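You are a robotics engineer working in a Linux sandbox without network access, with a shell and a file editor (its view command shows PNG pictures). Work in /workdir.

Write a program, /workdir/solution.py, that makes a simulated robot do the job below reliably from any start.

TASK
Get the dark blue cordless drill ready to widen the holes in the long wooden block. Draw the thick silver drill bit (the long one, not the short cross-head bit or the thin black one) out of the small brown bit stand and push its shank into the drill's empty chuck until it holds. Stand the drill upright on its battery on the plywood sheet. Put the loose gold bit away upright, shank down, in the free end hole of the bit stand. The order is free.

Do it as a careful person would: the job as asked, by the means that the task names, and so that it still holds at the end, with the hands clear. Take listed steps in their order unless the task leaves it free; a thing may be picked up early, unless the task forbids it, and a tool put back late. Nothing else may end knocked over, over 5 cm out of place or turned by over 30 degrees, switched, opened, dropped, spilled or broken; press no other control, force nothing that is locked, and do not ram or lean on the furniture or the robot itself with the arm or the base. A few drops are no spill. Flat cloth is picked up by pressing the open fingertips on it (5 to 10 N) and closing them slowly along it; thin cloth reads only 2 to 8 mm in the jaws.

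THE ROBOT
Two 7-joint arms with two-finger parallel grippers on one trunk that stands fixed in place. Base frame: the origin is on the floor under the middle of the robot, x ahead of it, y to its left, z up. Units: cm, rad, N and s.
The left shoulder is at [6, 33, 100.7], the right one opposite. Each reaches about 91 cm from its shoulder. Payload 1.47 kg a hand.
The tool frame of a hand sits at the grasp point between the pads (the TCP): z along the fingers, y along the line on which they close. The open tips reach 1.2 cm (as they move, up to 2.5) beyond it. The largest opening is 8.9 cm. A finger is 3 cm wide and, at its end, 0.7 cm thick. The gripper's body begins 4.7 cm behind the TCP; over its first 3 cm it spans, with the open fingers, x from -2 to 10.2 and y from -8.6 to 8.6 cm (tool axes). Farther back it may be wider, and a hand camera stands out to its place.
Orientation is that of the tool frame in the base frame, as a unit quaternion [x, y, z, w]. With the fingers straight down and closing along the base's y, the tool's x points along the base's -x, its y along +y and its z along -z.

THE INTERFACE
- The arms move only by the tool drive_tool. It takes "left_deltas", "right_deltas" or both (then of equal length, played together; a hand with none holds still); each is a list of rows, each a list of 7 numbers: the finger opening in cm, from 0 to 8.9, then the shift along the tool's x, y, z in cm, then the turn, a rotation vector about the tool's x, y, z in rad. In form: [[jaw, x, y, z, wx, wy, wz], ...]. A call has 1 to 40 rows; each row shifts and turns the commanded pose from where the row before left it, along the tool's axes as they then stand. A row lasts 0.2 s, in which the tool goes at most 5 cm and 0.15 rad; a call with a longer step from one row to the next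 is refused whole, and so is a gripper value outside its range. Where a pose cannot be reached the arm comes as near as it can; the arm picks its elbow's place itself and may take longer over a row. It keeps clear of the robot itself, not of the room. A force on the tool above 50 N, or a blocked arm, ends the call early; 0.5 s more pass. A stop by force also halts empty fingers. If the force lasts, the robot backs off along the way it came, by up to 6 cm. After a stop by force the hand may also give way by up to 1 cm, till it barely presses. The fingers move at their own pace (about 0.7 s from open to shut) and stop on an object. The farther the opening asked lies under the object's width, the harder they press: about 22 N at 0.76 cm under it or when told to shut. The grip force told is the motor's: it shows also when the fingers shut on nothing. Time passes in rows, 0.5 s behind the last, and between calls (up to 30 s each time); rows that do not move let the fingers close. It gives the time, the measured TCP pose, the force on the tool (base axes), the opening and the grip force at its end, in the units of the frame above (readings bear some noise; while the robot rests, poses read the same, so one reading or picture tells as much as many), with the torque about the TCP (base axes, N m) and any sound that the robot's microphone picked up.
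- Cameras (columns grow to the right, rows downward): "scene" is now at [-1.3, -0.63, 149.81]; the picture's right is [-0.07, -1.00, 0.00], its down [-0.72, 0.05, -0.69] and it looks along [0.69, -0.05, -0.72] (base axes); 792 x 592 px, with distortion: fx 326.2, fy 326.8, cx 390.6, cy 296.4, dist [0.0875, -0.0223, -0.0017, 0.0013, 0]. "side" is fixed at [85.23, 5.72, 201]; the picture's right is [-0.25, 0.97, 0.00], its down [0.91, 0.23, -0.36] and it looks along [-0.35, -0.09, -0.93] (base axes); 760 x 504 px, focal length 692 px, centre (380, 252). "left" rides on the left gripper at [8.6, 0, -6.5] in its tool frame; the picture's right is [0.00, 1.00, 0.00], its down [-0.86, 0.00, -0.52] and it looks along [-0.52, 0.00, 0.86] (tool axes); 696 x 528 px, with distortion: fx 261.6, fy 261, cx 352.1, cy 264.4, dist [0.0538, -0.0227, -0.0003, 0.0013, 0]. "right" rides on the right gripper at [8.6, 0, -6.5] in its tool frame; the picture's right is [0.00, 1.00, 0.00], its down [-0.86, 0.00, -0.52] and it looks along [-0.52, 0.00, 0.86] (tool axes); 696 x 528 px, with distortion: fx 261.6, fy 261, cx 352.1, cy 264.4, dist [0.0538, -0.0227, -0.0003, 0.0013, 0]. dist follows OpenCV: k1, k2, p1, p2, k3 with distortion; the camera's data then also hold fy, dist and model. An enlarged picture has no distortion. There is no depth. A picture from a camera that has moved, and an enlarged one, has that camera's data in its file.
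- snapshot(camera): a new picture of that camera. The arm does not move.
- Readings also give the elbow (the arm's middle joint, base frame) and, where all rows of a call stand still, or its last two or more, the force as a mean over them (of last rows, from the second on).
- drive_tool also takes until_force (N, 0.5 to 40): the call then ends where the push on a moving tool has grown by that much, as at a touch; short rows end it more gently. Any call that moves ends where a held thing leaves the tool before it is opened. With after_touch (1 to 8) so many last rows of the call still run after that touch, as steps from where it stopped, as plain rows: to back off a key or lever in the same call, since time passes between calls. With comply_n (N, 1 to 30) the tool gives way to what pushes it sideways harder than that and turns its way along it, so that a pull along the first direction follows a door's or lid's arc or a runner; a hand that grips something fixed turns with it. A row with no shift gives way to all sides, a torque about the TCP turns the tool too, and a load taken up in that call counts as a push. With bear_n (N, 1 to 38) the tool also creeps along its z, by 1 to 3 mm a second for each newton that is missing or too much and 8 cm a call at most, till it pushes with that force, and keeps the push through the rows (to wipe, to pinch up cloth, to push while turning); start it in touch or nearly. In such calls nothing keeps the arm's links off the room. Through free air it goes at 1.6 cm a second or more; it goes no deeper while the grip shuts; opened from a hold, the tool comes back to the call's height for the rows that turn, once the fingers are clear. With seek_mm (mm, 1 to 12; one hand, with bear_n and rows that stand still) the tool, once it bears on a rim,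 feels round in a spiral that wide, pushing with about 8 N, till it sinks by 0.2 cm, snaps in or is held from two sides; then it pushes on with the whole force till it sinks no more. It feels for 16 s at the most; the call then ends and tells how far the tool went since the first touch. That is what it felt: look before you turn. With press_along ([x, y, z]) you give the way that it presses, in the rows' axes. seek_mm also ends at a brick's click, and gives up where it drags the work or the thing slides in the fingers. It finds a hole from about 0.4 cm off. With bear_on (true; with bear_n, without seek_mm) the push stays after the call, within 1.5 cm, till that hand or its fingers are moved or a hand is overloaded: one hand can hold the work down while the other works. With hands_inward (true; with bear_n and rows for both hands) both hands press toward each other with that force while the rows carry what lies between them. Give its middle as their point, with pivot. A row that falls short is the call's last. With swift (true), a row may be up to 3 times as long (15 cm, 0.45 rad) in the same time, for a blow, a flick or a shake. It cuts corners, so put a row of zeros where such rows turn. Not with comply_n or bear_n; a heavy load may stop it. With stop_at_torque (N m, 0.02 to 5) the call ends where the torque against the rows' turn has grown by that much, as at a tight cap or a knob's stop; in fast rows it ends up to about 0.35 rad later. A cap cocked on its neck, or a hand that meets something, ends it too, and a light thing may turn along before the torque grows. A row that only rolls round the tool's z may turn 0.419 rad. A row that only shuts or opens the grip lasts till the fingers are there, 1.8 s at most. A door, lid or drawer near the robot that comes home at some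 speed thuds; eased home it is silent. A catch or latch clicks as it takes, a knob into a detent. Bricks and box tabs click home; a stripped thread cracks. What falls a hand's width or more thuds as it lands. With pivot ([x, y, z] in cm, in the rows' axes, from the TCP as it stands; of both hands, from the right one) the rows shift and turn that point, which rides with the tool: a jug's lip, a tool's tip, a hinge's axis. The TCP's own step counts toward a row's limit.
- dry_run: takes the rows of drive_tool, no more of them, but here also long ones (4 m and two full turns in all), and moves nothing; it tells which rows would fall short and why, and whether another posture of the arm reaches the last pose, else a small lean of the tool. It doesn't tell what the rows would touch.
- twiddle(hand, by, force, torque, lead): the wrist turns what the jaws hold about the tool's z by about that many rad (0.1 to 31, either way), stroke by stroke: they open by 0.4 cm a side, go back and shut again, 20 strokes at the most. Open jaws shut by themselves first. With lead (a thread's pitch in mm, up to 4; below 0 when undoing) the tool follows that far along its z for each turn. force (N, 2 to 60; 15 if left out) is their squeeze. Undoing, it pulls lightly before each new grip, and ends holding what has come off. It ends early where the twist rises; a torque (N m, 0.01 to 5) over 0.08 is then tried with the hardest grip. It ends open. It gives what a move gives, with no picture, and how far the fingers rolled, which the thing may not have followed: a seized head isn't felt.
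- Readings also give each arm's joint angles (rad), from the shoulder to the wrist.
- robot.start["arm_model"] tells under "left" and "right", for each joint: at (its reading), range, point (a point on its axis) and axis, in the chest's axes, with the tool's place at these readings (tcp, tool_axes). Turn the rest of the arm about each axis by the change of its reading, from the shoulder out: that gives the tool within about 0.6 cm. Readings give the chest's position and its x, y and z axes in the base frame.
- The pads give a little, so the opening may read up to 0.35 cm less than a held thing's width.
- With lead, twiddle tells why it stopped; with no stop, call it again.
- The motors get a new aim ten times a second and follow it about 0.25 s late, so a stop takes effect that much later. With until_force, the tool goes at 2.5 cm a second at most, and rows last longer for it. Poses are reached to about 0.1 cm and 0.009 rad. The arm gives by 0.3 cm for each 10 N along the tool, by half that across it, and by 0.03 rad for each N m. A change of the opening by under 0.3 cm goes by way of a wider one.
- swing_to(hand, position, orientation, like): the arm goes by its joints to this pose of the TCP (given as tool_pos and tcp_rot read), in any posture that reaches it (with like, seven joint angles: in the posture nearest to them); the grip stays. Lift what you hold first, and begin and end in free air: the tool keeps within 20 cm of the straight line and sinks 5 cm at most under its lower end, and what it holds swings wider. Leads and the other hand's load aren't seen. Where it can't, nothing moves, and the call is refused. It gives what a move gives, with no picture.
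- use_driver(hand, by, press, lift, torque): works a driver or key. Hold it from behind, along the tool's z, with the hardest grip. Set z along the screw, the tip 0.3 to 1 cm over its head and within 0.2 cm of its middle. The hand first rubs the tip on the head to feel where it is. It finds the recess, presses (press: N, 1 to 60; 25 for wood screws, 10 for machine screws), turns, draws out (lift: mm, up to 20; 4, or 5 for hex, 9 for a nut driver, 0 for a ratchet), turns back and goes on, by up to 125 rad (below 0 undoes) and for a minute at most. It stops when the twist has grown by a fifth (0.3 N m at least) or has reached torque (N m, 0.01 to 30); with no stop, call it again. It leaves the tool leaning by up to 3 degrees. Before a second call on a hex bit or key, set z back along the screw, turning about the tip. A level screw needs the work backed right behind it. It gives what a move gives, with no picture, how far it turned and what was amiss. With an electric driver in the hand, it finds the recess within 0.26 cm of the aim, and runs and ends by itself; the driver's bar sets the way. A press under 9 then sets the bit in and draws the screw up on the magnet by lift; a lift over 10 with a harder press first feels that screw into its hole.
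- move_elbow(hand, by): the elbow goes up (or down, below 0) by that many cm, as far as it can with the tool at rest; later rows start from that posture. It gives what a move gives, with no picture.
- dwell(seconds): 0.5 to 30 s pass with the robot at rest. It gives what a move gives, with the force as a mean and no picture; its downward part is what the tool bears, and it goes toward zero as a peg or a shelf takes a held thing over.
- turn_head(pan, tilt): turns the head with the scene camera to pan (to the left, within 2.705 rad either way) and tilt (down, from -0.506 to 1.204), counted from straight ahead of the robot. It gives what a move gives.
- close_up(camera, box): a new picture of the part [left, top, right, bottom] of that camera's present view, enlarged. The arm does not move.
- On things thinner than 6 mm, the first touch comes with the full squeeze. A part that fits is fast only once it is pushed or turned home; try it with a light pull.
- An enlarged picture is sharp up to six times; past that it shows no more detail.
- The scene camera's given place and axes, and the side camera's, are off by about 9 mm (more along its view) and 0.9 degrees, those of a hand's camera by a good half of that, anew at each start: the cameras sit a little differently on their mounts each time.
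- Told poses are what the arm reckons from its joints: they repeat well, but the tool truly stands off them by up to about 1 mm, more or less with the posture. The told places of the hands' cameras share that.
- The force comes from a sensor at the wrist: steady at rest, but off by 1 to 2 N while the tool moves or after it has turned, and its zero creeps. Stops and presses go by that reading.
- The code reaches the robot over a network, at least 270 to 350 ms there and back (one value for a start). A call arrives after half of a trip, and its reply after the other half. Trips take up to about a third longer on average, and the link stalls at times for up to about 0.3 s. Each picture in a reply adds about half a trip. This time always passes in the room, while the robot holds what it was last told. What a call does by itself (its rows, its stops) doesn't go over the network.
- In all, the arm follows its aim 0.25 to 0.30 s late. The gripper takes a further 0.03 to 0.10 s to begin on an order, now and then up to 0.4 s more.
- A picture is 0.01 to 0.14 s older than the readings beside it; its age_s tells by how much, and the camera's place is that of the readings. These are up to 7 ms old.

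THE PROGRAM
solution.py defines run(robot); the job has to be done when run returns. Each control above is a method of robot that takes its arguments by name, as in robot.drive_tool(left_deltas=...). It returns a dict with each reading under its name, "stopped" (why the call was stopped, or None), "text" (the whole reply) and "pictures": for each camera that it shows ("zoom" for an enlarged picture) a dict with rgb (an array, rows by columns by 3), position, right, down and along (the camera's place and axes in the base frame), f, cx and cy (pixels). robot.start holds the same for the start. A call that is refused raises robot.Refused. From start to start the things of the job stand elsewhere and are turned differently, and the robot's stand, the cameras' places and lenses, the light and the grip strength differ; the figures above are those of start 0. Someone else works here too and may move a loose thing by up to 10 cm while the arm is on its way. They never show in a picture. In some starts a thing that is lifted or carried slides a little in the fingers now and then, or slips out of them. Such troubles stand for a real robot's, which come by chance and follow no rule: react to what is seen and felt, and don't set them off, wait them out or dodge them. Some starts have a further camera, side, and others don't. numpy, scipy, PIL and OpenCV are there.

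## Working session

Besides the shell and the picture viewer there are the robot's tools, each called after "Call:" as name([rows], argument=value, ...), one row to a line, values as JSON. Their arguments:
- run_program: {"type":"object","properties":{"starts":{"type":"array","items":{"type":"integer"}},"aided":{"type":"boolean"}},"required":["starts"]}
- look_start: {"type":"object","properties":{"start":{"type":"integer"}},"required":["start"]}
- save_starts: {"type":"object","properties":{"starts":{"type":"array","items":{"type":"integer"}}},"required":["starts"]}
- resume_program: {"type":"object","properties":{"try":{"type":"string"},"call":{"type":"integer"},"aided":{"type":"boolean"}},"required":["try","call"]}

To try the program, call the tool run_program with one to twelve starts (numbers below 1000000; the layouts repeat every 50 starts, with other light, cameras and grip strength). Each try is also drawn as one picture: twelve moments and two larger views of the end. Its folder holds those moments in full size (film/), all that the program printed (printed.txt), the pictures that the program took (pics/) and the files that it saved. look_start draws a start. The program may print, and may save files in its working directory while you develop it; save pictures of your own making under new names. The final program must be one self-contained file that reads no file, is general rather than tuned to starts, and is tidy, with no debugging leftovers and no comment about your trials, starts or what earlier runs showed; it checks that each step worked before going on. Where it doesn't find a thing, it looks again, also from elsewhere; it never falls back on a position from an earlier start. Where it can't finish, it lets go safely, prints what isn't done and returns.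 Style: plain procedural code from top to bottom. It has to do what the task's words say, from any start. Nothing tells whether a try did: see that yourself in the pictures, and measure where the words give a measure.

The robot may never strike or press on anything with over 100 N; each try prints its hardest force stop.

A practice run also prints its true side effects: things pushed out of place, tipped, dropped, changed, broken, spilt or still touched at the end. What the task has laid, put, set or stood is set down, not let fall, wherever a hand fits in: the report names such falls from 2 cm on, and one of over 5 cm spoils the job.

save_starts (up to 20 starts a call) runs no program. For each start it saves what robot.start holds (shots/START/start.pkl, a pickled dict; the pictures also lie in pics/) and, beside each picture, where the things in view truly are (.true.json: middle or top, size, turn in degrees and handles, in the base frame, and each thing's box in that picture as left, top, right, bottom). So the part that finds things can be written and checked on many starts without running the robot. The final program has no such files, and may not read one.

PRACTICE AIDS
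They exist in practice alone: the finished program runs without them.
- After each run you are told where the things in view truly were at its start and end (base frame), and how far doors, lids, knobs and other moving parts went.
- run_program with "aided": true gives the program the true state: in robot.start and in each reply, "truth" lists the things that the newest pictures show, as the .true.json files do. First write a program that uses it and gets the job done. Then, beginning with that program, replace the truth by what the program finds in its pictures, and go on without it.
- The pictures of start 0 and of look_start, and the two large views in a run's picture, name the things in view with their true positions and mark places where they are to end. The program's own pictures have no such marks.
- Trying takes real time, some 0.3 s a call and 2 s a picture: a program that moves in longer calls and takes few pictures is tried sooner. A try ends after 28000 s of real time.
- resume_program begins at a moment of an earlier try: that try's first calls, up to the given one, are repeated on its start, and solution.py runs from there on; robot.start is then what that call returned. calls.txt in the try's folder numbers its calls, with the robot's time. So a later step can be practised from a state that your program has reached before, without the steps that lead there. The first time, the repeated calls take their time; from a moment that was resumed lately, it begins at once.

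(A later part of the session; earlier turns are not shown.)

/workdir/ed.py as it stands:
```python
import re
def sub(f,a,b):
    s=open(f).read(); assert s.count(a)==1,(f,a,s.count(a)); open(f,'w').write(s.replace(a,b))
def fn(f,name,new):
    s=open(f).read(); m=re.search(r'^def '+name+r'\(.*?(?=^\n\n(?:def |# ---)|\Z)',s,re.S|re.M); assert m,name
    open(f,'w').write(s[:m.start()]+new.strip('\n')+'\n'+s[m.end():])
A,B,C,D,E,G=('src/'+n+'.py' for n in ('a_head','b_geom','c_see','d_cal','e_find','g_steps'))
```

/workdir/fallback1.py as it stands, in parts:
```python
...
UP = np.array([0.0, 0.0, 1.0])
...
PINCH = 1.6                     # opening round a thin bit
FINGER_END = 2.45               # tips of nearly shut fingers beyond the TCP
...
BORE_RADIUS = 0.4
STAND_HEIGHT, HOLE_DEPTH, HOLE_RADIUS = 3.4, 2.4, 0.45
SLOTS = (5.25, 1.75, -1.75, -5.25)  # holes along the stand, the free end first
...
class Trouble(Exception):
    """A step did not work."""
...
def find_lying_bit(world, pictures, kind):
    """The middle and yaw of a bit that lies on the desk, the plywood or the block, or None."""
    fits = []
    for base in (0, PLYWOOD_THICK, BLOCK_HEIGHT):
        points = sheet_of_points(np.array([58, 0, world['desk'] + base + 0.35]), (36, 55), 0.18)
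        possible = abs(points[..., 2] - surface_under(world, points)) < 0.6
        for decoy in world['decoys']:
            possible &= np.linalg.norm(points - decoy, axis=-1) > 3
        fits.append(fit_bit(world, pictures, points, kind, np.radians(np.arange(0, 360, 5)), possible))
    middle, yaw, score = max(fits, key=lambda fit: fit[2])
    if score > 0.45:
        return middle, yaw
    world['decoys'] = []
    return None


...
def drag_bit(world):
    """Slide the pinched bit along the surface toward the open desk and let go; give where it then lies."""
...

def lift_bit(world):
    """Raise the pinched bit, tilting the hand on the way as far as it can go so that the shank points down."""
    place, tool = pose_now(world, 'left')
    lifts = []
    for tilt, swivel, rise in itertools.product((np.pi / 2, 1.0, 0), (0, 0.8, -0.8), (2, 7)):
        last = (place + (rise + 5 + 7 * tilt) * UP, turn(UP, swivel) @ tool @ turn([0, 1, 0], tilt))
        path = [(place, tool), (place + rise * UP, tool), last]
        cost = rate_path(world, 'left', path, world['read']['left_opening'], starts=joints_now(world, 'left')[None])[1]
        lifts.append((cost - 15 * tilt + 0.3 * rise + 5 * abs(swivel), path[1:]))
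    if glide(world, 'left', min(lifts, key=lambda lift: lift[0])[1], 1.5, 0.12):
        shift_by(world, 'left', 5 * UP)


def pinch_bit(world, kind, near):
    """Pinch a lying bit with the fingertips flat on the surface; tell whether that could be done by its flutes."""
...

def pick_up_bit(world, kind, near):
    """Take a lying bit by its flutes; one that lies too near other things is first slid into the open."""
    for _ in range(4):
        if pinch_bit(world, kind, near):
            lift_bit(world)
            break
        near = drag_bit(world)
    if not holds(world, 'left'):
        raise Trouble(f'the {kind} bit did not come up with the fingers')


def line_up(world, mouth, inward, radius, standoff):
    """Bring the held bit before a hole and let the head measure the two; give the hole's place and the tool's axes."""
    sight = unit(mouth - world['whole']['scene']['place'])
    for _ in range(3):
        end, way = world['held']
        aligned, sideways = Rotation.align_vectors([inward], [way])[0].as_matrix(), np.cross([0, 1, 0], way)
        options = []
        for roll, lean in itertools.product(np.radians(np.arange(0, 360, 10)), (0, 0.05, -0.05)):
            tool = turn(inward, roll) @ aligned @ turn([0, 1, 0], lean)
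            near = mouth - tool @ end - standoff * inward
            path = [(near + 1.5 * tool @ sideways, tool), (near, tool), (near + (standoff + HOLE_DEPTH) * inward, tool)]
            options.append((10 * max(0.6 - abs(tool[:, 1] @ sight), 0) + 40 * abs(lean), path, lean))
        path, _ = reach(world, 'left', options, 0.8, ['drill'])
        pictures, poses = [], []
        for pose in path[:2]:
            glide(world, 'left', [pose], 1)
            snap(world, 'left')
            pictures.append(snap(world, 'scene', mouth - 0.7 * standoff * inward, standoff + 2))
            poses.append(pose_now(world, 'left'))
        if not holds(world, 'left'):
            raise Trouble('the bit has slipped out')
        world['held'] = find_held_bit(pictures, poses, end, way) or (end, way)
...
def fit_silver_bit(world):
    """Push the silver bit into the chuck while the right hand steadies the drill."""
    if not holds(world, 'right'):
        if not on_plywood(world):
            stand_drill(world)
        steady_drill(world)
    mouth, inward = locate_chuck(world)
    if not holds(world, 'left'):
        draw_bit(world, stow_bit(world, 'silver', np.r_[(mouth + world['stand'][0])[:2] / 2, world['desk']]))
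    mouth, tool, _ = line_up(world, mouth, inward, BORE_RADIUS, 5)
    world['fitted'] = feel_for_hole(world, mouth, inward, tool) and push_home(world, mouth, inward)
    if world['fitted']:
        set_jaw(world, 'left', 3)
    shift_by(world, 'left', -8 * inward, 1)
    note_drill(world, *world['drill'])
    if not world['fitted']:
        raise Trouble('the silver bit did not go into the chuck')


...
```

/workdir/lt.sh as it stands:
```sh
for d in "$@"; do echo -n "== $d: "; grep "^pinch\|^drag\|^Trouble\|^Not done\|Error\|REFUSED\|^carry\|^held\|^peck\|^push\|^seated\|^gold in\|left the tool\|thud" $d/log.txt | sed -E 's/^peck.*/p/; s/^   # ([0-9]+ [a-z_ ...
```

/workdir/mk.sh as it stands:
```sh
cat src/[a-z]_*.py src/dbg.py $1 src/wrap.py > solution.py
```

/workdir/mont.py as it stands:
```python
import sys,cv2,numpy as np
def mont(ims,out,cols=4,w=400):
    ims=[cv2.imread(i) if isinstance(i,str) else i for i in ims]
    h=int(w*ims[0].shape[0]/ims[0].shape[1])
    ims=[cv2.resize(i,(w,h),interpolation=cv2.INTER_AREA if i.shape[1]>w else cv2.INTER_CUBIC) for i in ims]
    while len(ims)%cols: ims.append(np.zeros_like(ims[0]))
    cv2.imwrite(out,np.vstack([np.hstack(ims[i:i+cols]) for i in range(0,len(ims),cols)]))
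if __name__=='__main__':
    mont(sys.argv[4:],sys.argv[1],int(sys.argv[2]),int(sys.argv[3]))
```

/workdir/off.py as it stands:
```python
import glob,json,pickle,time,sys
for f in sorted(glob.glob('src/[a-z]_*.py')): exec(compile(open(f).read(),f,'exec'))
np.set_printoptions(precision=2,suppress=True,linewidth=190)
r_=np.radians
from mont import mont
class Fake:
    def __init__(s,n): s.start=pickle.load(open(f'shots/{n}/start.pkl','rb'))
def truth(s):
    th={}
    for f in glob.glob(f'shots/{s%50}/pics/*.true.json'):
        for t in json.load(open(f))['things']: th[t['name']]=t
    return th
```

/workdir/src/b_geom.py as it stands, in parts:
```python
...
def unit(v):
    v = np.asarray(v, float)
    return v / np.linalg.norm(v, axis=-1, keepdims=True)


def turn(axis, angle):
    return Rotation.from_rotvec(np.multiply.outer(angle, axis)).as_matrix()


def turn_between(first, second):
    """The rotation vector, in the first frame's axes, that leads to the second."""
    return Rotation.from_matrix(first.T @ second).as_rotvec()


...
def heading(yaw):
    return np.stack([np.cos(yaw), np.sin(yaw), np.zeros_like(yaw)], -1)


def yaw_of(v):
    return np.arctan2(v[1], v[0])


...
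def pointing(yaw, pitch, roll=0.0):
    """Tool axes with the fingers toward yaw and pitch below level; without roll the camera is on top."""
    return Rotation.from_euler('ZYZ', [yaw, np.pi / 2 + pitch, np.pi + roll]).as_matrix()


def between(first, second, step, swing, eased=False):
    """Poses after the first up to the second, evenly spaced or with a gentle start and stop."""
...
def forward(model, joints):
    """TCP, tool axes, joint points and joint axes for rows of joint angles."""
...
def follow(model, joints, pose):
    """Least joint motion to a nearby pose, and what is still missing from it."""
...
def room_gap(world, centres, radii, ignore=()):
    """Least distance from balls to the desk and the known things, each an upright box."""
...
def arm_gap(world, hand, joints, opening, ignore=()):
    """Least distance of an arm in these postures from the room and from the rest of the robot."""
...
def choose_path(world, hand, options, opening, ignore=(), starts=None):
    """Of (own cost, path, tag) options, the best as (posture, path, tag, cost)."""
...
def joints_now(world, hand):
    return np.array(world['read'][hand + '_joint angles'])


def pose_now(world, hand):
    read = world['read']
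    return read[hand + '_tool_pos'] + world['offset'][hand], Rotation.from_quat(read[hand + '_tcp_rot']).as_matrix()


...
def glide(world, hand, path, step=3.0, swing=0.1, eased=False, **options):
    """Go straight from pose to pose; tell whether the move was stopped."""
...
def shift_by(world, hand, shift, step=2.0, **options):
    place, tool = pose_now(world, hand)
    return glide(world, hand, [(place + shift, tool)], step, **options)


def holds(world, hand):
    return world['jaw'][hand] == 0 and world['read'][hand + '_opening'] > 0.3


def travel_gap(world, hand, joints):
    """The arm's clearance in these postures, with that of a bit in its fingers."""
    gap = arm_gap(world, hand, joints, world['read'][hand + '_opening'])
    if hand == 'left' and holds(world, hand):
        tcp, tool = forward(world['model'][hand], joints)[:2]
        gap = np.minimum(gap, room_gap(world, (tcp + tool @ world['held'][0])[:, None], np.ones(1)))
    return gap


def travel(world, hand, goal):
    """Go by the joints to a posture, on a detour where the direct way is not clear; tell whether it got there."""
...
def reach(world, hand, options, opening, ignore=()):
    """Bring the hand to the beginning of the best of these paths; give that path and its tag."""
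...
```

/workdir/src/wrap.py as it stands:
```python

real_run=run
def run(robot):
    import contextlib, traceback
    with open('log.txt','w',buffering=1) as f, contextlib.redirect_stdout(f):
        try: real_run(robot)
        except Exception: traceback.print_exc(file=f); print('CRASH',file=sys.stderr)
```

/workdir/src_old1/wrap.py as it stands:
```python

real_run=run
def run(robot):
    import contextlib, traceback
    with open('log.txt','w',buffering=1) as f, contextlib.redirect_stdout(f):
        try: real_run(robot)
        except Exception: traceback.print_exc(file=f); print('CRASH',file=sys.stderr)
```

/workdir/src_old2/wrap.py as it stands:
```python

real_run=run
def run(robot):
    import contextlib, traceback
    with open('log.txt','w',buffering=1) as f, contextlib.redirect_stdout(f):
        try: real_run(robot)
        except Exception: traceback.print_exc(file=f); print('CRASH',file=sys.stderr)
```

View /workdir/start0/pics/000_scene.png

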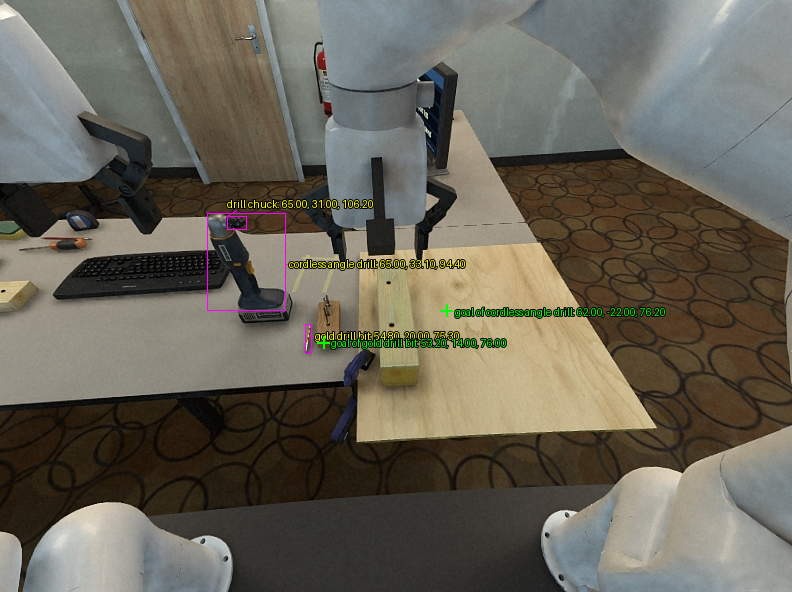

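```bash
cd /workdir && cp -r src src_old3 && cat > e6.py <<'E'
exec(open('ed.py').read())
fn(G,'lift_bit','''
def carry_bit(world, options, ignore):
    """Bring the held bit to the beginning of the best of these paths, low and on straight lines if the arm can; give that path."""
    (place, tool), end = pose_now(world, 'left'), world['held'][0]
    direct = []
    for (own, path, _), part in itertools.product(options, (1, 0.5)):
        spin = turn_between(tool, path[0][1])
        lead = [(place + 2 * UP, tool), (np.r_[place[:2], path[0][0][2]], tool @ turn(spin, part)), path[0]]
        ends = np.array([at + axes @ end for first, second in zip(lead, lead[1:]) for at, axes in between(first, second, 1.5, 0.2)])
        if room_gap(world, ends, np.full(len(ends), 0.4)) > 0.8:
            direct.append((own + 44 - 4 * part + np.linalg.norm(spin), [(place, tool)] + lead + path[1:], path))
    try:
        _, whole, path, cost = choose_path(world, 'left', direct, 0.8, ignore, joints_now(world, 'left')[None])
        print('direct', cost)
    except Trouble:
        print('direct none')
        shift_by(world, 'left', max(world['desk'] + 12 - place[2], 0) * UP)
        return reach(world, 'left', options, 0.8, ignore)[0]
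    if glide(world, 'left', whole[1:4], 1.5, 0.12):
        shift_by(world, 'left', 5 * UP)
        raise Trouble('the left arm was stopped on its way')
    return path
''')
fn(G,'pick_up_bit','''
def pick_up_bit(world, kind, near):
    """Pinch a lying bit by its flutes; one that lies too near other things is first slid into the open."""
    for _ in range(4):
        if pinch_bit(world, kind, near):
            return
        near = drag_bit(world)
    raise Trouble(f'the {kind} bit lies too near other things')
''')
sub(G,"""path, _ = reach(world, 'left', options, 0.8, ['drill'])
        print('line up', _, path""","""path = carry_bit(world, options, ignore)
        print('line up', path""")
sub(G,"def line_up(world, mouth, inward, radius, standoff):","def line_up(world, mouth, inward, radius, standoff, ignore=()):")
sub(G,"line_up(world, mouth, inward, BORE_RADIUS, 5)","line_up(world, mouth, inward, BORE_RADIUS, 5, ['drill'])")
sub(G,"+ 40 * abs(lean), path, lean))","+ 40 * abs(lean), path, None))")
sub(G,"np.radians(np.arange(0, 360, 10)), (0, 0.05, -0.05)","np.radians(np.arange(0, 360, 12)), (0, 0.05, -0.05)")
fn(B,'travel_gap','''
def travel_gap(world, hand, joints):
    """The arm's clearance in these postures, with that of a bit in its fingers, which is also to stay over the desk."""
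    gap = arm_gap(world, hand, joints, world['read'][hand + '_opening'])
    if hand == 'left' and holds(world, hand):
        tcp, tool = forward(world['model'][hand], joints)[:2]
        ends = tcp + tool @ world['held'][0]
        gap = np.min([gap, room_gap(world, ends[:, None], np.ones(1)), np.maximum(0.5 * ends[:, 0] - 16, 2.5)], 0)
    return gap
''')
sub(E,"np.array([58, 0, world['desk'] + base + 0.35]), (36, 55), 0.18)","np.array([62, 10, world['desk'] + base + 0.35]), (30, 65), 0.18)")
E
python3 e6.py && cat > t13.py <<'E'
exec(open('off.py').read())
class Rb:
    class Refused(Exception): pass
    def __init__(s,w): s.w=w; s.tr=[]
    def setq(s,q):
        r=dict(s.w['read']); p,R=forward(s.w['model']['left'],q)[:2]
        r['left_joint angles']=np.array(q); r['left_tool_pos']=p[0]-s.w['offset']['left']; r['left_tcp_rot']=Rotation.from_matrix(R[0]).as_quat(); r['stopped']=None; r['left_opening']=0.6
        return r
    def swing_to(s,hand,position,like,orientation):
        s.tr+=list(np.linspace(joints_now(s.w,'left'),like,15)); return s.setq(like)
    def drive_tool(s,left_deltas,**k):
        p,R=pose_now(s.w,'left'); q=joints_now(s.w,'left')[None]
        for row in left_deltas:
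            p=p+R@row[1:4]; R=R@turn(row[4:],1); q,_=follow(s.w['model']['left'],q,(p,R)); s.tr.append(q[0])
        return s.setq(q[0])
def opts(world,mouth,inward,standoff):
    end,way=world['held']; sight=unit(mouth-np.array([-1,0,150.]))
    aligned, sideways = Rotation.align_vectors([inward], [way])[0].as_matrix(), np.cross([0, 1, 0], way)
    options=[]
    for roll, lean in itertools.product(np.radians(np.arange(0, 360, 12)), (0, 0.05, -0.05)):
        tool = turn(inward, roll) @ aligned @ turn([0, 1, 0], lean)
        near = mouth - tool @ end - standoff * inward
        path = [(near + 1.5 * tool @ sideways, tool), (near, tool), (near + (standoff + HOLE_DEPTH) * inward, tool)]
        options.append((10 * max(0.6 - abs(tool[:, 1] @ sight), 0) + 40 * abs(lean), path, None))
    return options
import builtins
said=[]
def print(*a,**k): said.append(a)
for d in sys.argv[2:]:
    w,a=pickle.load(open(sorted(glob.glob(f'runs/{d}/*lying.pkl'))[0],'rb'))
    middle=a[1]; hole=w['stand'][0]+SLOTS[0]*heading(w['stand'][1]); r0=w['read']; M=w['model']['left']
    out=[]
    for yaw in eval(sys.argv[1]):
        w['read']=r0; w['robot']=R=Rb(w); w['jaw']['left']=0
        way=heading(r_(yaw)); tool, grip = pointing(yaw_of(way), np.pi / 2, np.pi), middle - 2.5 * way + (FINGER_END - 0.3) * UP
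        try: q=choose_path(w,'left',[(0,[(grip,tool),(grip+11*UP,tool)],0)],PINCH)[0]
        except Trouble: out.append(f'{yaw}:nopinch'); continue
        w['read']=R.setq(q); w['held']=(np.array([-7.25,0,2.15]),np.array([-1.,0,0]))
        t=time.time()
        try:
            p=carry_bit(w,opts(w,hole,-UP,9),())
            T=forward(M,np.array(R.tr))[0]
            out.append(f"{yaw}:{said[-1][-1] if len(said[-1])==1 else round(said[-1][-1])}@{np.degrees(yaw_of(p[-1][1][:,2])):.0f} {time.time()-t:.0f}s"+(f' {T.min(0).round()}{T.max(0).round()} {q.round(1)}->{R.tr[-1].round(1)}' if len(said[-1])==1 else ''))
        except Trouble as e: out.append(f'{yaw}:{e}')
    builtins.print(d,middle[:2].round(),hole[:2].round(),*out,flush=True)
E
python3 t13.py "(180,270)" $(cd runs; ls -d 033* 031*)
```

```text
031_start0 [55. 20.] [53. 14.] 180:nopinch 270:direct none@-96 1s [52. 15. 79.][55. 25. 95.] [ 0.2  0.4 -0.   2.1  0.   0.6  1.8]->[-0.7  0.6  0.7  2.   1.1  1.4 -2.4]
031_start12 [60. 15.] [68.  8.] 180:44@-84 1s 270:direct none@-84 2s [60.  3. 79.][ 68.  18. 108.] [ 0.4  0.6 -0.1  1.9  0.1  0.7  1.8]->[ 0.1  0.8 -0.1  1.6  1.7  1.5 -2.3]
031_start15 [60. 15.] [61. 10.] 180:nopinch 270:direct none@-96 1s [60. 10. 79.][62. 19. 97.] [ 0.4  0.6 -0.2  1.9  0.1  0.7  1.8]->[-0.4  0.8  0.4  1.7  1.2  1.5 -2.3]
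031_start20 [55. 20.] [67. 11.] 180:nopinch 270:direct none@-84 3s [55. 11. 80.][ 67.  22. 109.] [ 0.2  0.4 -0.   2.1  0.   0.6  1.8]->[-0.4  0.8  0.5  1.6  1.3  1.3 -2.3]
031_start3 [54. 10.] [54. 22.] 180:44@-108 1s 270:direct none@-84 6s [54.  0. 79.][ 69.  22. 113.] [ 0.5  0.5 -0.1  2.   0.1  0.7  1.9]->[-1.1  0.7  0.9  2.1  1.1  1.3 -2.4]
031_start9 [55. 15.] [54.  7.] 180:44@-108 1s 270:direct none@-96 2s [53.  8. 79.][55. 22. 95.] [ 0.4  0.4 -0.1  2.1  0.1  0.6  1.8]->[-0.8  0.8  0.9  2.   1.1  1.2 -2.4]
033_start10 [60. 15.] [69.  8.] 180:44@-84 1s 270:direct none@-84 2s [60.  9. 79.][ 71.  23. 104.] [ 0.4  0.6 -0.2  1.9  0.1  0.7  1.8]->[ 0.4  0.9 -0.5  1.6  1.9  1.7 -2.3]
033_start11 [54. 15.] [46. 27.] 180:45@-96 1s 270:55@144 5s
033_start13 [55. 15.] [44. 30.] 180:44@-96 1s 270:63@168 6s
033_start14 [55. 15.] [70.  9.] 180:44@-84 1s 270:direct none@-84 7s [55.  8. 79.][ 70.  17. 110.] [ 0.4  0.4 -0.1  2.1  0.1  0.6  1.8]->[ 0.2  0.8 -0.3  1.5  1.8  1.6 -2.3]
033_start16 [55. 20.] [56. 11.] 180:43@-96 1s 270:direct none@-96 1s [55. 12. 80.][57. 23. 95.] [ 0.2  0.4 -0.   2.1  0.   0.6  1.8]->[-0.6  0.7  0.7  1.9  1.2  1.4 -2.4]
033_start17 [60. 20.] [60. 36.] 180:42@-84 1s 270:direct none@-84 9s [60. 22. 79.][ 69.  37. 108.] [ 0.4  0.5 -0.2  1.9  0.1  0.7  1.7]->[-0.6  0.7  0.1  1.6  1.2  1.9 -2.4]
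033_start18 [55. 10.] [56. 17.] 180:direct none@-36 5s [56. -8. 80.][ 61.  18. 110.] [ 0.5  0.6 -0.1  1.9  0.1  0.7  0.4]->[-1.4  1.   1.5  2.5  2.5  0.6  2.5] 270:nopinch
033_start19 [55. 15.] [58. 23.] 180:44@-96 1s 270:nopinch
033_start22 [60. 15.] [72.  6.] 180:nopinch 270:direct none@-84 2s [60.  2. 80.][ 72.  17. 109.] [ 0.4  0.6 -0.2  1.9  0.1  0.7  1.8]->[ 0.2  0.9 -0.3  1.4  1.9  1.6 -2.2]
033_start4 [60. 15.] [73.  8.] 180:44@-72 1s 270:direct none@-72 7s [60.  8. 79.][ 74.  23. 105.] [ 0.4  0.6 -0.2  1.9  0.1  0.7  1.8]->[ 0.2  0.8 -0.2  1.6  1.9  1.4 -2.3]
033_start6 [60. 15.] [60. 28.] 180:43@-84 1s 270:direct none@-84 7s [60. 16. 79.][ 69.  29. 108.] [ 0.4  0.6 -0.1  1.9  0.1  0.7  1.8]->[-0.7  0.7  0.4  1.8  1.2  1.6 -2.4]
033_start8 [55. 10.] [47. 24.] 180:44@-96 1s 270:nopinch
```

```bash
cd /workdir && sed -i 's/\^pinch\\|/^pinch\\|^direct\\|/' lt.sh && cat lt.sh | cut -c1-100 && sh mk.sh && python3 -c "import solution"
```

```text
for d in "$@"; do echo -n "== $d: "; grep "^pinch\|^direct\|^drag\|^Trouble\|^Not done\|Error\|REFUS
```

Call:
run_program(starts=[17,18,27,21,23,25,26,28], aided=true)

```text
start 17: the program ran to its end; ended at 1237 s after 601 calls; force stops 0; side effects: none; picture: runs/034_start17/film.png
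truly, at the start (base frame, cm): drill chuck middle [70.0, 31.1, 106.2], turned to -0.0 degrees (shut 0.0, open 360.0); cordless angle drill middle [70.0, 33.1, 94.4], turned -90.0 degrees; plywood sheet top [67.0, -22.0, 76.2], turned 90.0 degrees; gold drill bit middle [59.7, 20.0, 75.3], turned 90.0 degrees; first bit stand hole top [59.5, 36.3, 76.0], turned 44.0 degrees
truly, at the end (base frame, cm): drill chuck middle [53.2, -19.9, 107.4], turned to -0.2 degrees (shut 0.0, open 360.0); cordless angle drill middle [54.7, -21.2, 95.6], turned 138.0 degrees; plywood sheet top [67.0, -22.0, 76.2], turned 90.0 degrees; gold drill bit middle [82.3, 25.6, 75.3], turned -127.0 degrees; first bit stand hole top [59.6, 36.3, 76.0], turned 44.0 degrees; thick silver drill bit middle [50.0, -17.0, 107.4], turned 48.0 degrees; drill direction switch middle [55.0, -22.1, 97.4], slid to 0.5 (shut -0.5, open 0.5)
truly, parts that move: drill chuck turns from 0 (shut) to 360 (open) degrees: -0 at the start, -0.2 to 1.3 on the way, -0.2 at the end; drill direction switch slides from -5 (shut) to 5 (open) mm: 5 at the start, 5 to 5 on the way, 5 at the end; drill trigger slides from 0 (shut) to 7 (open) mm: -0 at the start, -0 to -0 on the way, -0 at the end; sleep key slides from 0 (shut) to 2 (open) mm: -0 at the start, -0 to -0 on the way, -0 at the end; mute key slides from 0 (shut) to 2 (open) mm: -0 at the start, -0 to -0 on the way, -0 at the end; zoom key slides from 0 (shut) to 2 (open) mm: -0 at the start, -0 to -0 on the way, -0 at the end; escape key slides from 0 (shut) to 4 (open) mm: -0 at the start, -0 to -0 on the way, -0 at the end; sliding clamp jaw slides from 0 (shut) to 135 (open) mm: 41.7 at the start, 41.7 to 41.7 on the way, 41.7 at the end

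start 18: the program ran to its end; ended at 669 s after 312 calls; force stops 0; side effects: none; picture: runs/034_start18/film.png
truly, at the start (base frame, cm): drill chuck middle [65.0, 21.1, 106.2], turned to -0.0 degrees (shut 0.0, open 360.0); cordless angle drill middle [65.0, 23.1, 94.4], turned -90.0 degrees; plywood sheet top [62.0, -32.0, 76.2], turned 90.0 degrees; gold drill bit middle [54.7, 10.0, 75.3], turned 90.0 degrees; first bit stand hole top [56.1, 17.3, 76.0], turned -91.0 degrees; drill direction switch middle [65.5, 23.9, 96.2], slid to 0.5 (shut -0.5, open 0.5); bar clamp middle [42.4, -4.5, 68.1], turned 152.0 degrees; drill trigger middle [65.0, 22.6, 92.9], slid to -0.0 (shut 0.0, open 0.7)
truly, at the end (base frame, cm): drill chuck middle [53.7, -30.3, 107.4], turned to -2.3 degrees (shut 0.0, open 360.0); cordless angle drill middle [55.3, -31.5, 95.6], turned 142.0 degrees; plywood sheet top [62.0, -32.0, 76.2], turned 90.0 degrees; gold drill bit middle [56.2, 17.2, 80.7], turned -11.0 degrees; first bit stand hole top [56.1, 17.3, 76.0], turned -91.0 degrees; thick silver drill bit middle [50.3, -27.6, 107.4], turned -128.0 degrees; drill direction switch middle [55.6, -32.4, 97.4], slid to 0.5 (shut -0.5, open 0.5); drill trigger middle [54.9, -31.3, 94.1], slid to -0.0 (shut 0.0, open 0.7)
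truly, parts that move: drill chuck turns from 0 (shut) to 360 (open) degrees: -0 at the start, -2.3 to -0 on the way, -2.3 at the end; drill direction switch slides from -5 (shut) to 5 (open) mm: 5 at the start, 5 to 5 on the way, 5 at the end; drill trigger slides from 0 (shut) to 7 (open) mm: -0 at the start, -0 to -0 on the way, -0 at the end; sleep key slides from 0 (shut) to 2 (open) mm: -0 at the start, -0 to -0 on the way, -0 at the end; mute key slides from 0 (shut) to 2 (open) mm: -0 at the start, -0 to -0 on the way, -0 at the end; quieter key slides from 0 (shut) to 2 (open) mm: -0 at the start, -0 to -0 on the way, -0 at the end; louder key slides from 0 (shut) to 2 (open) mm: -0 at the start, -0 to -0 on the way, -0 at the end; zoom key slides from 0 (shut) to 2 (open) mm: -0 at the start, -0 to -0 on the way, -0 at the end

start 27: the program ran to its end; ended at 531 s after 244 calls; force stops 0; side effects: none; picture: runs/034_start27/film.png
truly, at the start (base frame, cm): drill chuck middle [65.0, 26.0, 106.2], turned to -0.0 degrees (shut 0.0, open 360.0); cordless angle drill middle [65.0, 28.1, 94.4], turned -90.0 degrees; plywood sheet top [62.0, -27.0, 76.2], turned 90.0 degrees; gold drill bit middle [54.8, 15.0, 75.3], turned 90.0 degrees; first bit stand hole top [55.5, 10.3, 76.0], turned -179.0 degrees
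truly, at the end (base frame, cm): drill chuck middle [52.9, -25.2, 107.4], turned to 2.4 degrees (shut 0.0, open 360.0); cordless angle drill middle [54.5, -26.5, 95.6], turned 142.0 degrees; plywood sheet top [62.0, -27.0, 76.2], turned 90.0 degrees; gold drill bit middle [55.3, 10.2, 80.7], turned 5.0 degrees; first bit stand hole top [55.4, 10.3, 76.0], turned -179.0 degrees; thick silver drill bit middle [49.5, -22.5, 107.4], turned 52.0 degrees; drill direction switch middle [54.8, -27.4, 97.4], slid to 0.5 (shut -0.5, open 0.5); drill trigger middle [54.2, -26.2, 94.1], slid to -0.0 (shut 0.0, open 0.7)
truly, parts that move: drill chuck turns from 0 (shut) to 360 (open) degrees: -0 at the start, -0 to 2.4 on the way, 2.4 at the end; drill direction switch slides from -5 (shut) to 5 (open) mm: 5 at the start, 5 to 5 on the way, 5 at the end; drill trigger slides from 0 (shut) to 7 (open) mm: -0 at the start, -0 to -0 on the way, -0 at the end; sleep key slides from 0 (shut) to 2 (open) mm: -0 at the start, -0 to -0 on the way, -0 at the end; mute key slides from 0 (shut) to 2 (open) mm: -0 at the start, -0 to -0 on the way, -0 at the end; zoom key slides from 0 (shut) to 2 (open) mm: -0 at the start, -0 to -0 on the way, -0 at the end; escape key slides from 0 (shut) to 4 (open) mm: -0 at the start, -0 to -0 on the way, -0 at the end; sliding clamp jaw slides from 0 (shut) to 135 (open) mm: 41.7 at the start, 41.7 to 41.7 on the way, 41.7 at the end

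start 21: the program ran to its end; ended at 527 s after 248 calls; force stops 0; side effects: none; picture: runs/034_start21/film.png
truly, at the start (base frame, cm): drill chuck middle [65.0, 26.1, 106.2], turned to -0.0 degrees (shut 0.0, open 360.0); cordless angle drill middle [65.0, 28.1, 94.4], turned -90.0 degrees; plywood sheet top [62.0, -27.0, 76.2], turned 90.0 degrees; gold drill bit middle [54.7, 15.0, 75.3], turned 90.0 degrees; first bit stand hole top [84.7, 26.0, 76.0], turned -14.0 degrees; wooden block middle [55.7, -9.2, 80.6], turned 90.0 degrees; bar clamp middle [42.4, 0.5, 68.1], turned 152.0 degrees; drill direction switch middle [65.5, 28.9, 96.2], slid to 0.5 (shut -0.5, open 0.5)
truly, at the end (base frame, cm): drill chuck middle [53.7, -24.4, 107.4], turned to 3.1 degrees (shut 0.0, open 360.0); cordless angle drill middle [55.2, -25.7, 95.6], turned 137.0 degrees; plywood sheet top [62.0, -27.0, 76.2], turned 90.0 degrees; gold drill bit middle [84.7, 25.9, 80.7], turned 134.0 degrees; first bit stand hole top [84.7, 26.0, 76.0], turned -14.0 degrees; thick silver drill bit middle [50.6, -21.4, 107.4], turned -133.0 degrees; drill direction switch middle [55.5, -26.7, 97.4], slid to 0.5 (shut -0.5, open 0.5); drill trigger middle [54.9, -25.5, 94.1], slid to -0.0 (shut 0.0, open 0.7)
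truly, parts that move: drill chuck turns from 0 (shut) to 360 (open) degrees: -0 at the start, -0 to 3.6 on the way, 3.1 at the end; drill direction switch slides from -5 (shut) to 5 (open) mm: 5 at the start, 5 to 5 on the way, 5 at the end; drill trigger slides from 0 (shut) to 7 (open) mm: -0 at the start, -0 to -0 on the way, -0 at the end; sleep key slides from 0 (shut) to 2 (open) mm: -0 at the start, -0 to -0 on the way, -0 at the end; mute key slides from 0 (shut) to 2 (open) mm: -0 at the start, -0 to -0 on the way, -0 at the end; zoom key slides from 0 (shut) to 2 (open) mm: -0 at the start, -0 to -0 on the way, -0 at the end; escape key slides from 0 (shut) to 4 (open) mm: -0 at the start, -0 to -0 on the way, -0 at the end; sliding clamp jaw slides from 0 (shut) to 135 (open) mm: 41.7 at the start, 41.7 to 41.7 on the way, 41.7 at the end

start 23: the program ran to its end; ended at 593 s after 292 calls; force stops 0; side effects: none; picture: runs/034_start23/film.png
truly, at the start (base frame, cm): drill chuck middle [60.0, 21.0, 106.2], turned to -0.0 degrees (shut 0.0, open 360.0); cordless angle drill middle [60.0, 23.1, 94.4], turned -90.0 degrees; plywood sheet top [57.0, -32.0, 76.2], turned 90.0 degrees; gold drill bit middle [49.7, 10.0, 75.3], turned 90.0 degrees; first bit stand hole top [51.6, 16.3, 76.0], turned -15.0 degrees
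truly, at the end (base frame, cm): drill chuck middle [53.2, -29.6, 107.4], turned to -1.7 degrees (shut 0.0, open 360.0); cordless angle drill middle [54.7, -31.0, 95.6], turned 138.0 degrees; plywood sheet top [57.0, -32.0, 76.2], turned 90.0 degrees; gold drill bit middle [51.5, 16.2, 80.7], turned -29.0 degrees; first bit stand hole top [51.6, 16.3, 76.0], turned -15.0 degrees; thick silver drill bit middle [50.0, -26.7, 107.4], turned 48.0 degrees; drill direction switch middle [55.0, -31.9, 97.4], slid to 0.5 (shut -0.5, open 0.5); drill trigger middle [54.4, -30.7, 94.1], slid to -0.0 (shut 0.0, open 0.7)
truly, parts that move: drill chuck turns from 0 (shut) to 360 (open) degrees: -0 at the start, -1.7 to -0 on the way, -1.7 at the end; drill direction switch slides from -5 (shut) to 5 (open) mm: 5 at the start, 5 to 5 on the way, 5 at the end; drill trigger slides from 0 (shut) to 7 (open) mm: -0 at the start, -0 to -0 on the way, -0 at the end; sleep key slides from 0 (shut) to 2 (open) mm: -0 at the start, -0 to -0 on the way, -0 at the end; mute key slides from 0 (shut) to 2 (open) mm: -0 at the start, -0 to -0 on the way, -0 at the end; quieter key slides from 0 (shut) to 2 (open) mm: -0 at the start, -0 to -0 on the way, -0 at the end; louder key slides from 0 (shut) to 2 (open) mm: -0 at the start, -0 to -0 on the way, -0 at the end; escape key slides from 0 (shut) to 4 (open) mm: -0 at the start, -0 to -0 on the way, -0 at the end

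start 25: the program ran to its end; ended at 571 s after 257 calls; force stops 0; side effects: none; picture: runs/034_start25/film.png
truly, at the start (base frame, cm): drill chuck middle [65.0, 31.1, 106.2], turned to -0.0 degrees (shut 0.0, open 360.0); cordless angle drill middle [65.0, 33.1, 94.4], turned -90.0 degrees; plywood sheet top [62.0, -22.0, 76.2], turned 90.0 degrees; gold drill bit middle [54.7, 20.0, 75.3], turned 90.0 degrees; first bit stand hole top [59.2, 11.6, 76.0], turned -166.0 degrees; wooden block middle [55.7, -4.2, 80.6], turned 90.0 degrees; bar clamp middle [42.4, 5.5, 68.1], turned 152.0 degrees; drill direction switch middle [65.5, 33.9, 96.2], slid to 0.5 (shut -0.5, open 0.5)
truly, at the end (base frame, cm): drill chuck middle [49.3, -19.4, 107.4], turned to -0.2 degrees (shut 0.0, open 360.0); cordless angle drill middle [50.7, -20.8, 95.6], turned 137.0 degrees; plywood sheet top [62.0, -22.0, 76.2], turned 90.0 degrees; gold drill bit middle [59.3, 11.5, 80.7], turned -29.0 degrees; first bit stand hole top [59.2, 11.6, 76.0], turned -166.0 degrees; thick silver drill bit middle [46.1, -16.4, 107.4], turned 47.0 degrees; drill direction switch middle [51.0, -21.7, 97.4], slid to 0.5 (shut -0.5, open 0.5); drill trigger middle [50.4, -20.5, 94.1], slid to -0.0 (shut 0.0, open 0.7)
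truly, parts that move: drill chuck turns from 0 (shut) to 360 (open) degrees: -0 at the start, -0.2 to 0.3 on the way, -0.2 at the end; drill direction switch slides from -5 (shut) to 5 (open) mm: 5 at the start, 5 to 5 on the way, 5 at the end; drill trigger slides from 0 (shut) to 7 (open) mm: -0 at the start, -0 to -0 on the way, -0 at the end; sleep key slides from 0 (shut) to 2 (open) mm: -0 at the start, -0 to -0 on the way, -0 at the end; mute key slides from 0 (shut) to 2 (open) mm: -0 at the start, -0 to -0 on the way, -0 at the end; zoom key slides from 0 (shut) to 2 (open) mm: -0 at the start, -0 to -0 on the way, -0 at the end; escape key slides from 0 (shut) to 4 (open) mm: -0 at the start, -0 to -0 on the way, -0 at the end; sliding clamp jaw slides from 0 (shut) to 135 (open) mm: 41.7 at the start, 41.7 to 41.7 on the way, 41.7 at the end

start 26: the program ran to its end; ended at 801 s after 397 calls; force stops 0; side effects: none; picture: runs/034_start26/film.png
truly, at the start (base frame, cm): drill chuck middle [65.0, 21.1, 106.2], turned to -0.0 degrees (shut 0.0, open 360.0); cordless angle drill middle [65.0, 23.1, 94.4], turned -90.0 degrees; plywood sheet top [62.0, -32.0, 76.2], turned 90.0 degrees; gold drill bit middle [54.7, 10.0, 75.3], turned 90.0 degrees; first bit stand hole top [68.7, 2.5, 76.0], turned 11.0 degrees; drill direction switch middle [65.5, 23.9, 96.2], slid to 0.5 (shut -0.5, open 0.5)
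truly, at the end (base frame, cm): drill chuck middle [53.3, -29.4, 107.4], turned to -0.0 degrees (shut 0.0, open 360.0); cordless angle drill middle [54.9, -30.7, 95.6], turned 139.0 degrees; plywood sheet top [62.0, -32.0, 76.2], turned 90.0 degrees; gold drill bit middle [68.6, 2.4, 80.7], turned 72.0 degrees; first bit stand hole top [68.7, 2.5, 76.0], turned 11.0 degrees; thick silver drill bit middle [50.0, -26.6, 107.4], turned 49.0 degrees; drill direction switch middle [55.1, -31.6, 97.4], slid to 0.5 (shut -0.5, open 0.5); drill trigger middle [54.5, -30.5, 94.1], slid to -0.0 (shut 0.0, open 0.7)
truly, parts that move: drill chuck turns from 0 (shut) to 360 (open) degrees: -0 at the start, -0 to 0.7 on the way, -0 at the end; drill direction switch slides from -5 (shut) to 5 (open) mm: 5 at the start, 5 to 5 on the way, 5 at the end; drill trigger slides from 0 (shut) to 7 (open) mm: -0 at the start, -0 to -0 on the way, -0 at the end; sleep key slides from 0 (shut) to 2 (open) mm: -0 at the start, -0 to -0 on the way, -0 at the end; mute key slides from 0 (shut) to 2 (open) mm: -0 at the start, -0 to -0 on the way, -0 at the end; quieter key slides from 0 (shut) to 2 (open) mm: -0 at the start, -0 to -0 on the way, -0 at the end; louder key slides from 0 (shut) to 2 (open) mm: -0 at the start, -0 to -0 on the way, -0 at the end; zoom key slides from 0 (shut) to 2 (open) mm: -0 at the start, -0 to -0 on the way, -0 at the end

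start 28: the program ran to its end; ended at 528 s after 260 calls; force stops 0; side effects: none; picture: runs/034_start28/film.png
truly, at the start (base frame, cm): drill chuck middle [70.0, 21.0, 106.2], turned to -0.0 degrees (shut 0.0, open 360.0); cordless angle drill middle [70.0, 23.1, 94.4], turned -90.0 degrees; plywood sheet top [67.0, -32.0, 76.2], turned 90.0 degrees; gold drill bit middle [59.8, 10.0, 75.3], turned 90.0 degrees; first bit stand hole top [59.5, 26.4, 76.0], turned 102.0 degrees; bar clamp middle [47.4, -4.5, 68.1], turned 152.0 degrees
truly, at the end (base frame, cm): drill chuck middle [53.5, -29.4, 107.4], turned to -1.6 degrees (shut 0.0, open 360.0); cordless angle drill middle [55.0, -30.7, 95.6], turned 137.0 degrees; plywood sheet top [67.0, -32.0, 76.2], turned 90.0 degrees; gold drill bit middle [59.4, 26.3, 80.7], turned 16.0 degrees; first bit stand hole top [59.4, 26.4, 76.0], turned 102.0 degrees; thick silver drill bit middle [50.3, -26.4, 107.4], turned 47.0 degrees; drill direction switch middle [55.3, -31.6, 97.4], slid to 0.5 (shut -0.5, open 0.5); drill trigger middle [54.7, -30.4, 94.1], slid to -0.0 (shut 0.0, open 0.7)
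truly, parts that move: drill chuck turns from 0 (shut) to 360 (open) degrees: -0 at the start, -1.6 to -0 on the way, -1.6 at the end; drill direction switch slides from -5 (shut) to 5 (open) mm: 5 at the start, 5 to 5 on the way, 5 at the end; drill trigger slides from 0 (shut) to 7 (open) mm: -0 at the start, -0 to -0 on the way, -0 at the end; sleep key slides from 0 (shut) to 2 (open) mm: -0 at the start, -0 to -0 on the way, -0 at the end; zoom key slides from 0 (shut) to 2 (open) mm: -0 at the start, -0 to -0 on the way, -0 at the end; escape key slides from 0 (shut) to 4 (open) mm: -0 at the start, -0 to -0 on the way, -0 at the end; mute key slides from 0 (shut) to 2 (open) mm: -0 at the start, -0 to -0 on the way, -0 at the end; sliding clamp jaw slides from 0 (shut) to 135 (open) mm: 41.7 at the start, 41.7 to 41.7 on the way, 41.7 at the end
```

```bash
cd /workdir; sh lt.sh runs/034* | sed 's/Trouble in putting the gold bit away/T/g'
```

```text
== runs/034_start17: carry 95 [ 57. -21. 106.22];direct 44.87;held [-0.01 0. 7.78] 93.00 0.86;p;p;push 14 2.74 True;pinch True 2.5;T: the fingers missed the gold bit;pinch True 2.50;direct 43.14;217 play<glide<carry_bit<line_up left the tool;T: the left arm was stopped on its way;pinch False -3.00;drag [3. 5.2 0. ];pinch False 0.0;drag [4.24 4.24 0. ];pinch False -1.99;drag [4.24 4.24 0. ];pinch False -5.00;drag [3. 5.2 0. ];T: the gold bit lies too near other things;T: the left arm has no clear way there;T: the left arm has no clear way there;T: the left arm has no clear way there;T: the left arm has no clear way there;T: the left arm has no clear way there;T: the left arm has no clear way there;T: the left arm has no clear way there;T: the left arm has no clear way there;T: the left arm has no clear way there;Not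 done: putting the gold bit away;
== runs/034_start18: carry 95 [ 57. -31. 106.3];direct 44.02;held [0.17 0. 7.84] 91.00 0.92;p;push 14 2.56 True;pinch True 2.5;T: the fingers missed the gold bit;pinch False -1.0;drag [-5.8 1.55 0. ];pinch True 2.5;direct 51.52;245 play<glide<carry_bit<line_up left the tool;T: the left arm was stopped on its way;pinch True 2.5;direct 51.62;held bit hidden;p;seated True 2.29;gold in 1.0;
== runs/034_start21: carry 95 [ 57. -26. 106.13];direct 45.06;held [-2.04 0. 7.83] 106.0 0.93;p;push 14 2.46 True;pinch True 2.5;direct 47.46;held bit hidden;p;seated True 2.26;gold in 1.0;
== runs/034_start23: carry 105 [ 57. -31. 106.07];direct 44.68;held [-0.18 0. 7.01] 87.00 0.57;p;push 14 2.61 True;pinch False -4.0;T: the gold bit has moved;pinch False -4.0;T: the fingers missed the gold bit;pinch True 2.5;direct 44.92;held [-7.55 0. 2.07] 180.0 0.95;p;seated True 2.45;gold in 1.0;
== runs/034_start25: carry 95 [ 53. -21. 106.21];direct 48.10;held [0.34 0. 7.68] 88.00 0.91;p;p;push 14 2.61 True;pinch True 2.5;T: the fingers missed the gold bit;pinch True 2.50;direct 44.67;held [-7.46 0. 2.04] 181.0 0.91;p;seated True 2.38;gold in 1.0;
== runs/034_start26: carry 95 [ 57. -31. 106.29];direct 44.52;held [-0.06 0. 7.78] 90.00 0.94;p;p;push 14 2.57 True;pinch True 2.5;direct 44.66;183 play<glide<carry_bit<line_up left the tool;T: the left arm was stopped on its way;pinch True 2.50;direct 45.36;220 play<glide<carry_bit<line_up left the tool;T: the left arm was stopped on its way;pinch True 2.50;direct 45.31;257 play<glide<carry_bit<line_up left the tool;T: the left arm was stopped on its way;pinch True 2.50;direct 45.43;294 play<glide<carry_bit<line_up left the tool;T: the left arm was stopped on its way;pinch True 2.50;direct 45.57;331 play<glide<carry_bit<line_up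 left the tool;T: the left arm was stopped on its way;pinch True 2.50;direct 44.22;held [-7.32 0. 2.46] 178.0 0.97;p;seated True 1.50;gold in 1.0;
== runs/034_start27: carry 95 [ 57. -26. 106.16];direct 45.03;held [-0.28 0. 7.68] 90.00 0.86;p;push 14 2.55 True;pinch False -5.0;drag [-3. 5.2 0. ];pinch True 2.5;direct 42.84;held [-7.5 0. 1.92] 182.0 0.88;p;seated True 2.37;gold in 1.0;
== runs/034_start28: carry 95 [ 57. -31. 106.19];direct 43.95;held [0.19 0. 8.02] 90.00 0.96;p;push 14 2.70 True;pinch False -3.0;T: the fingers missed the gold bit;pinch True 2.49;direct none;held [-7.16 0. 1.96] 181.0 0.95;p;seated True 2.34;gold in 1.0;
```

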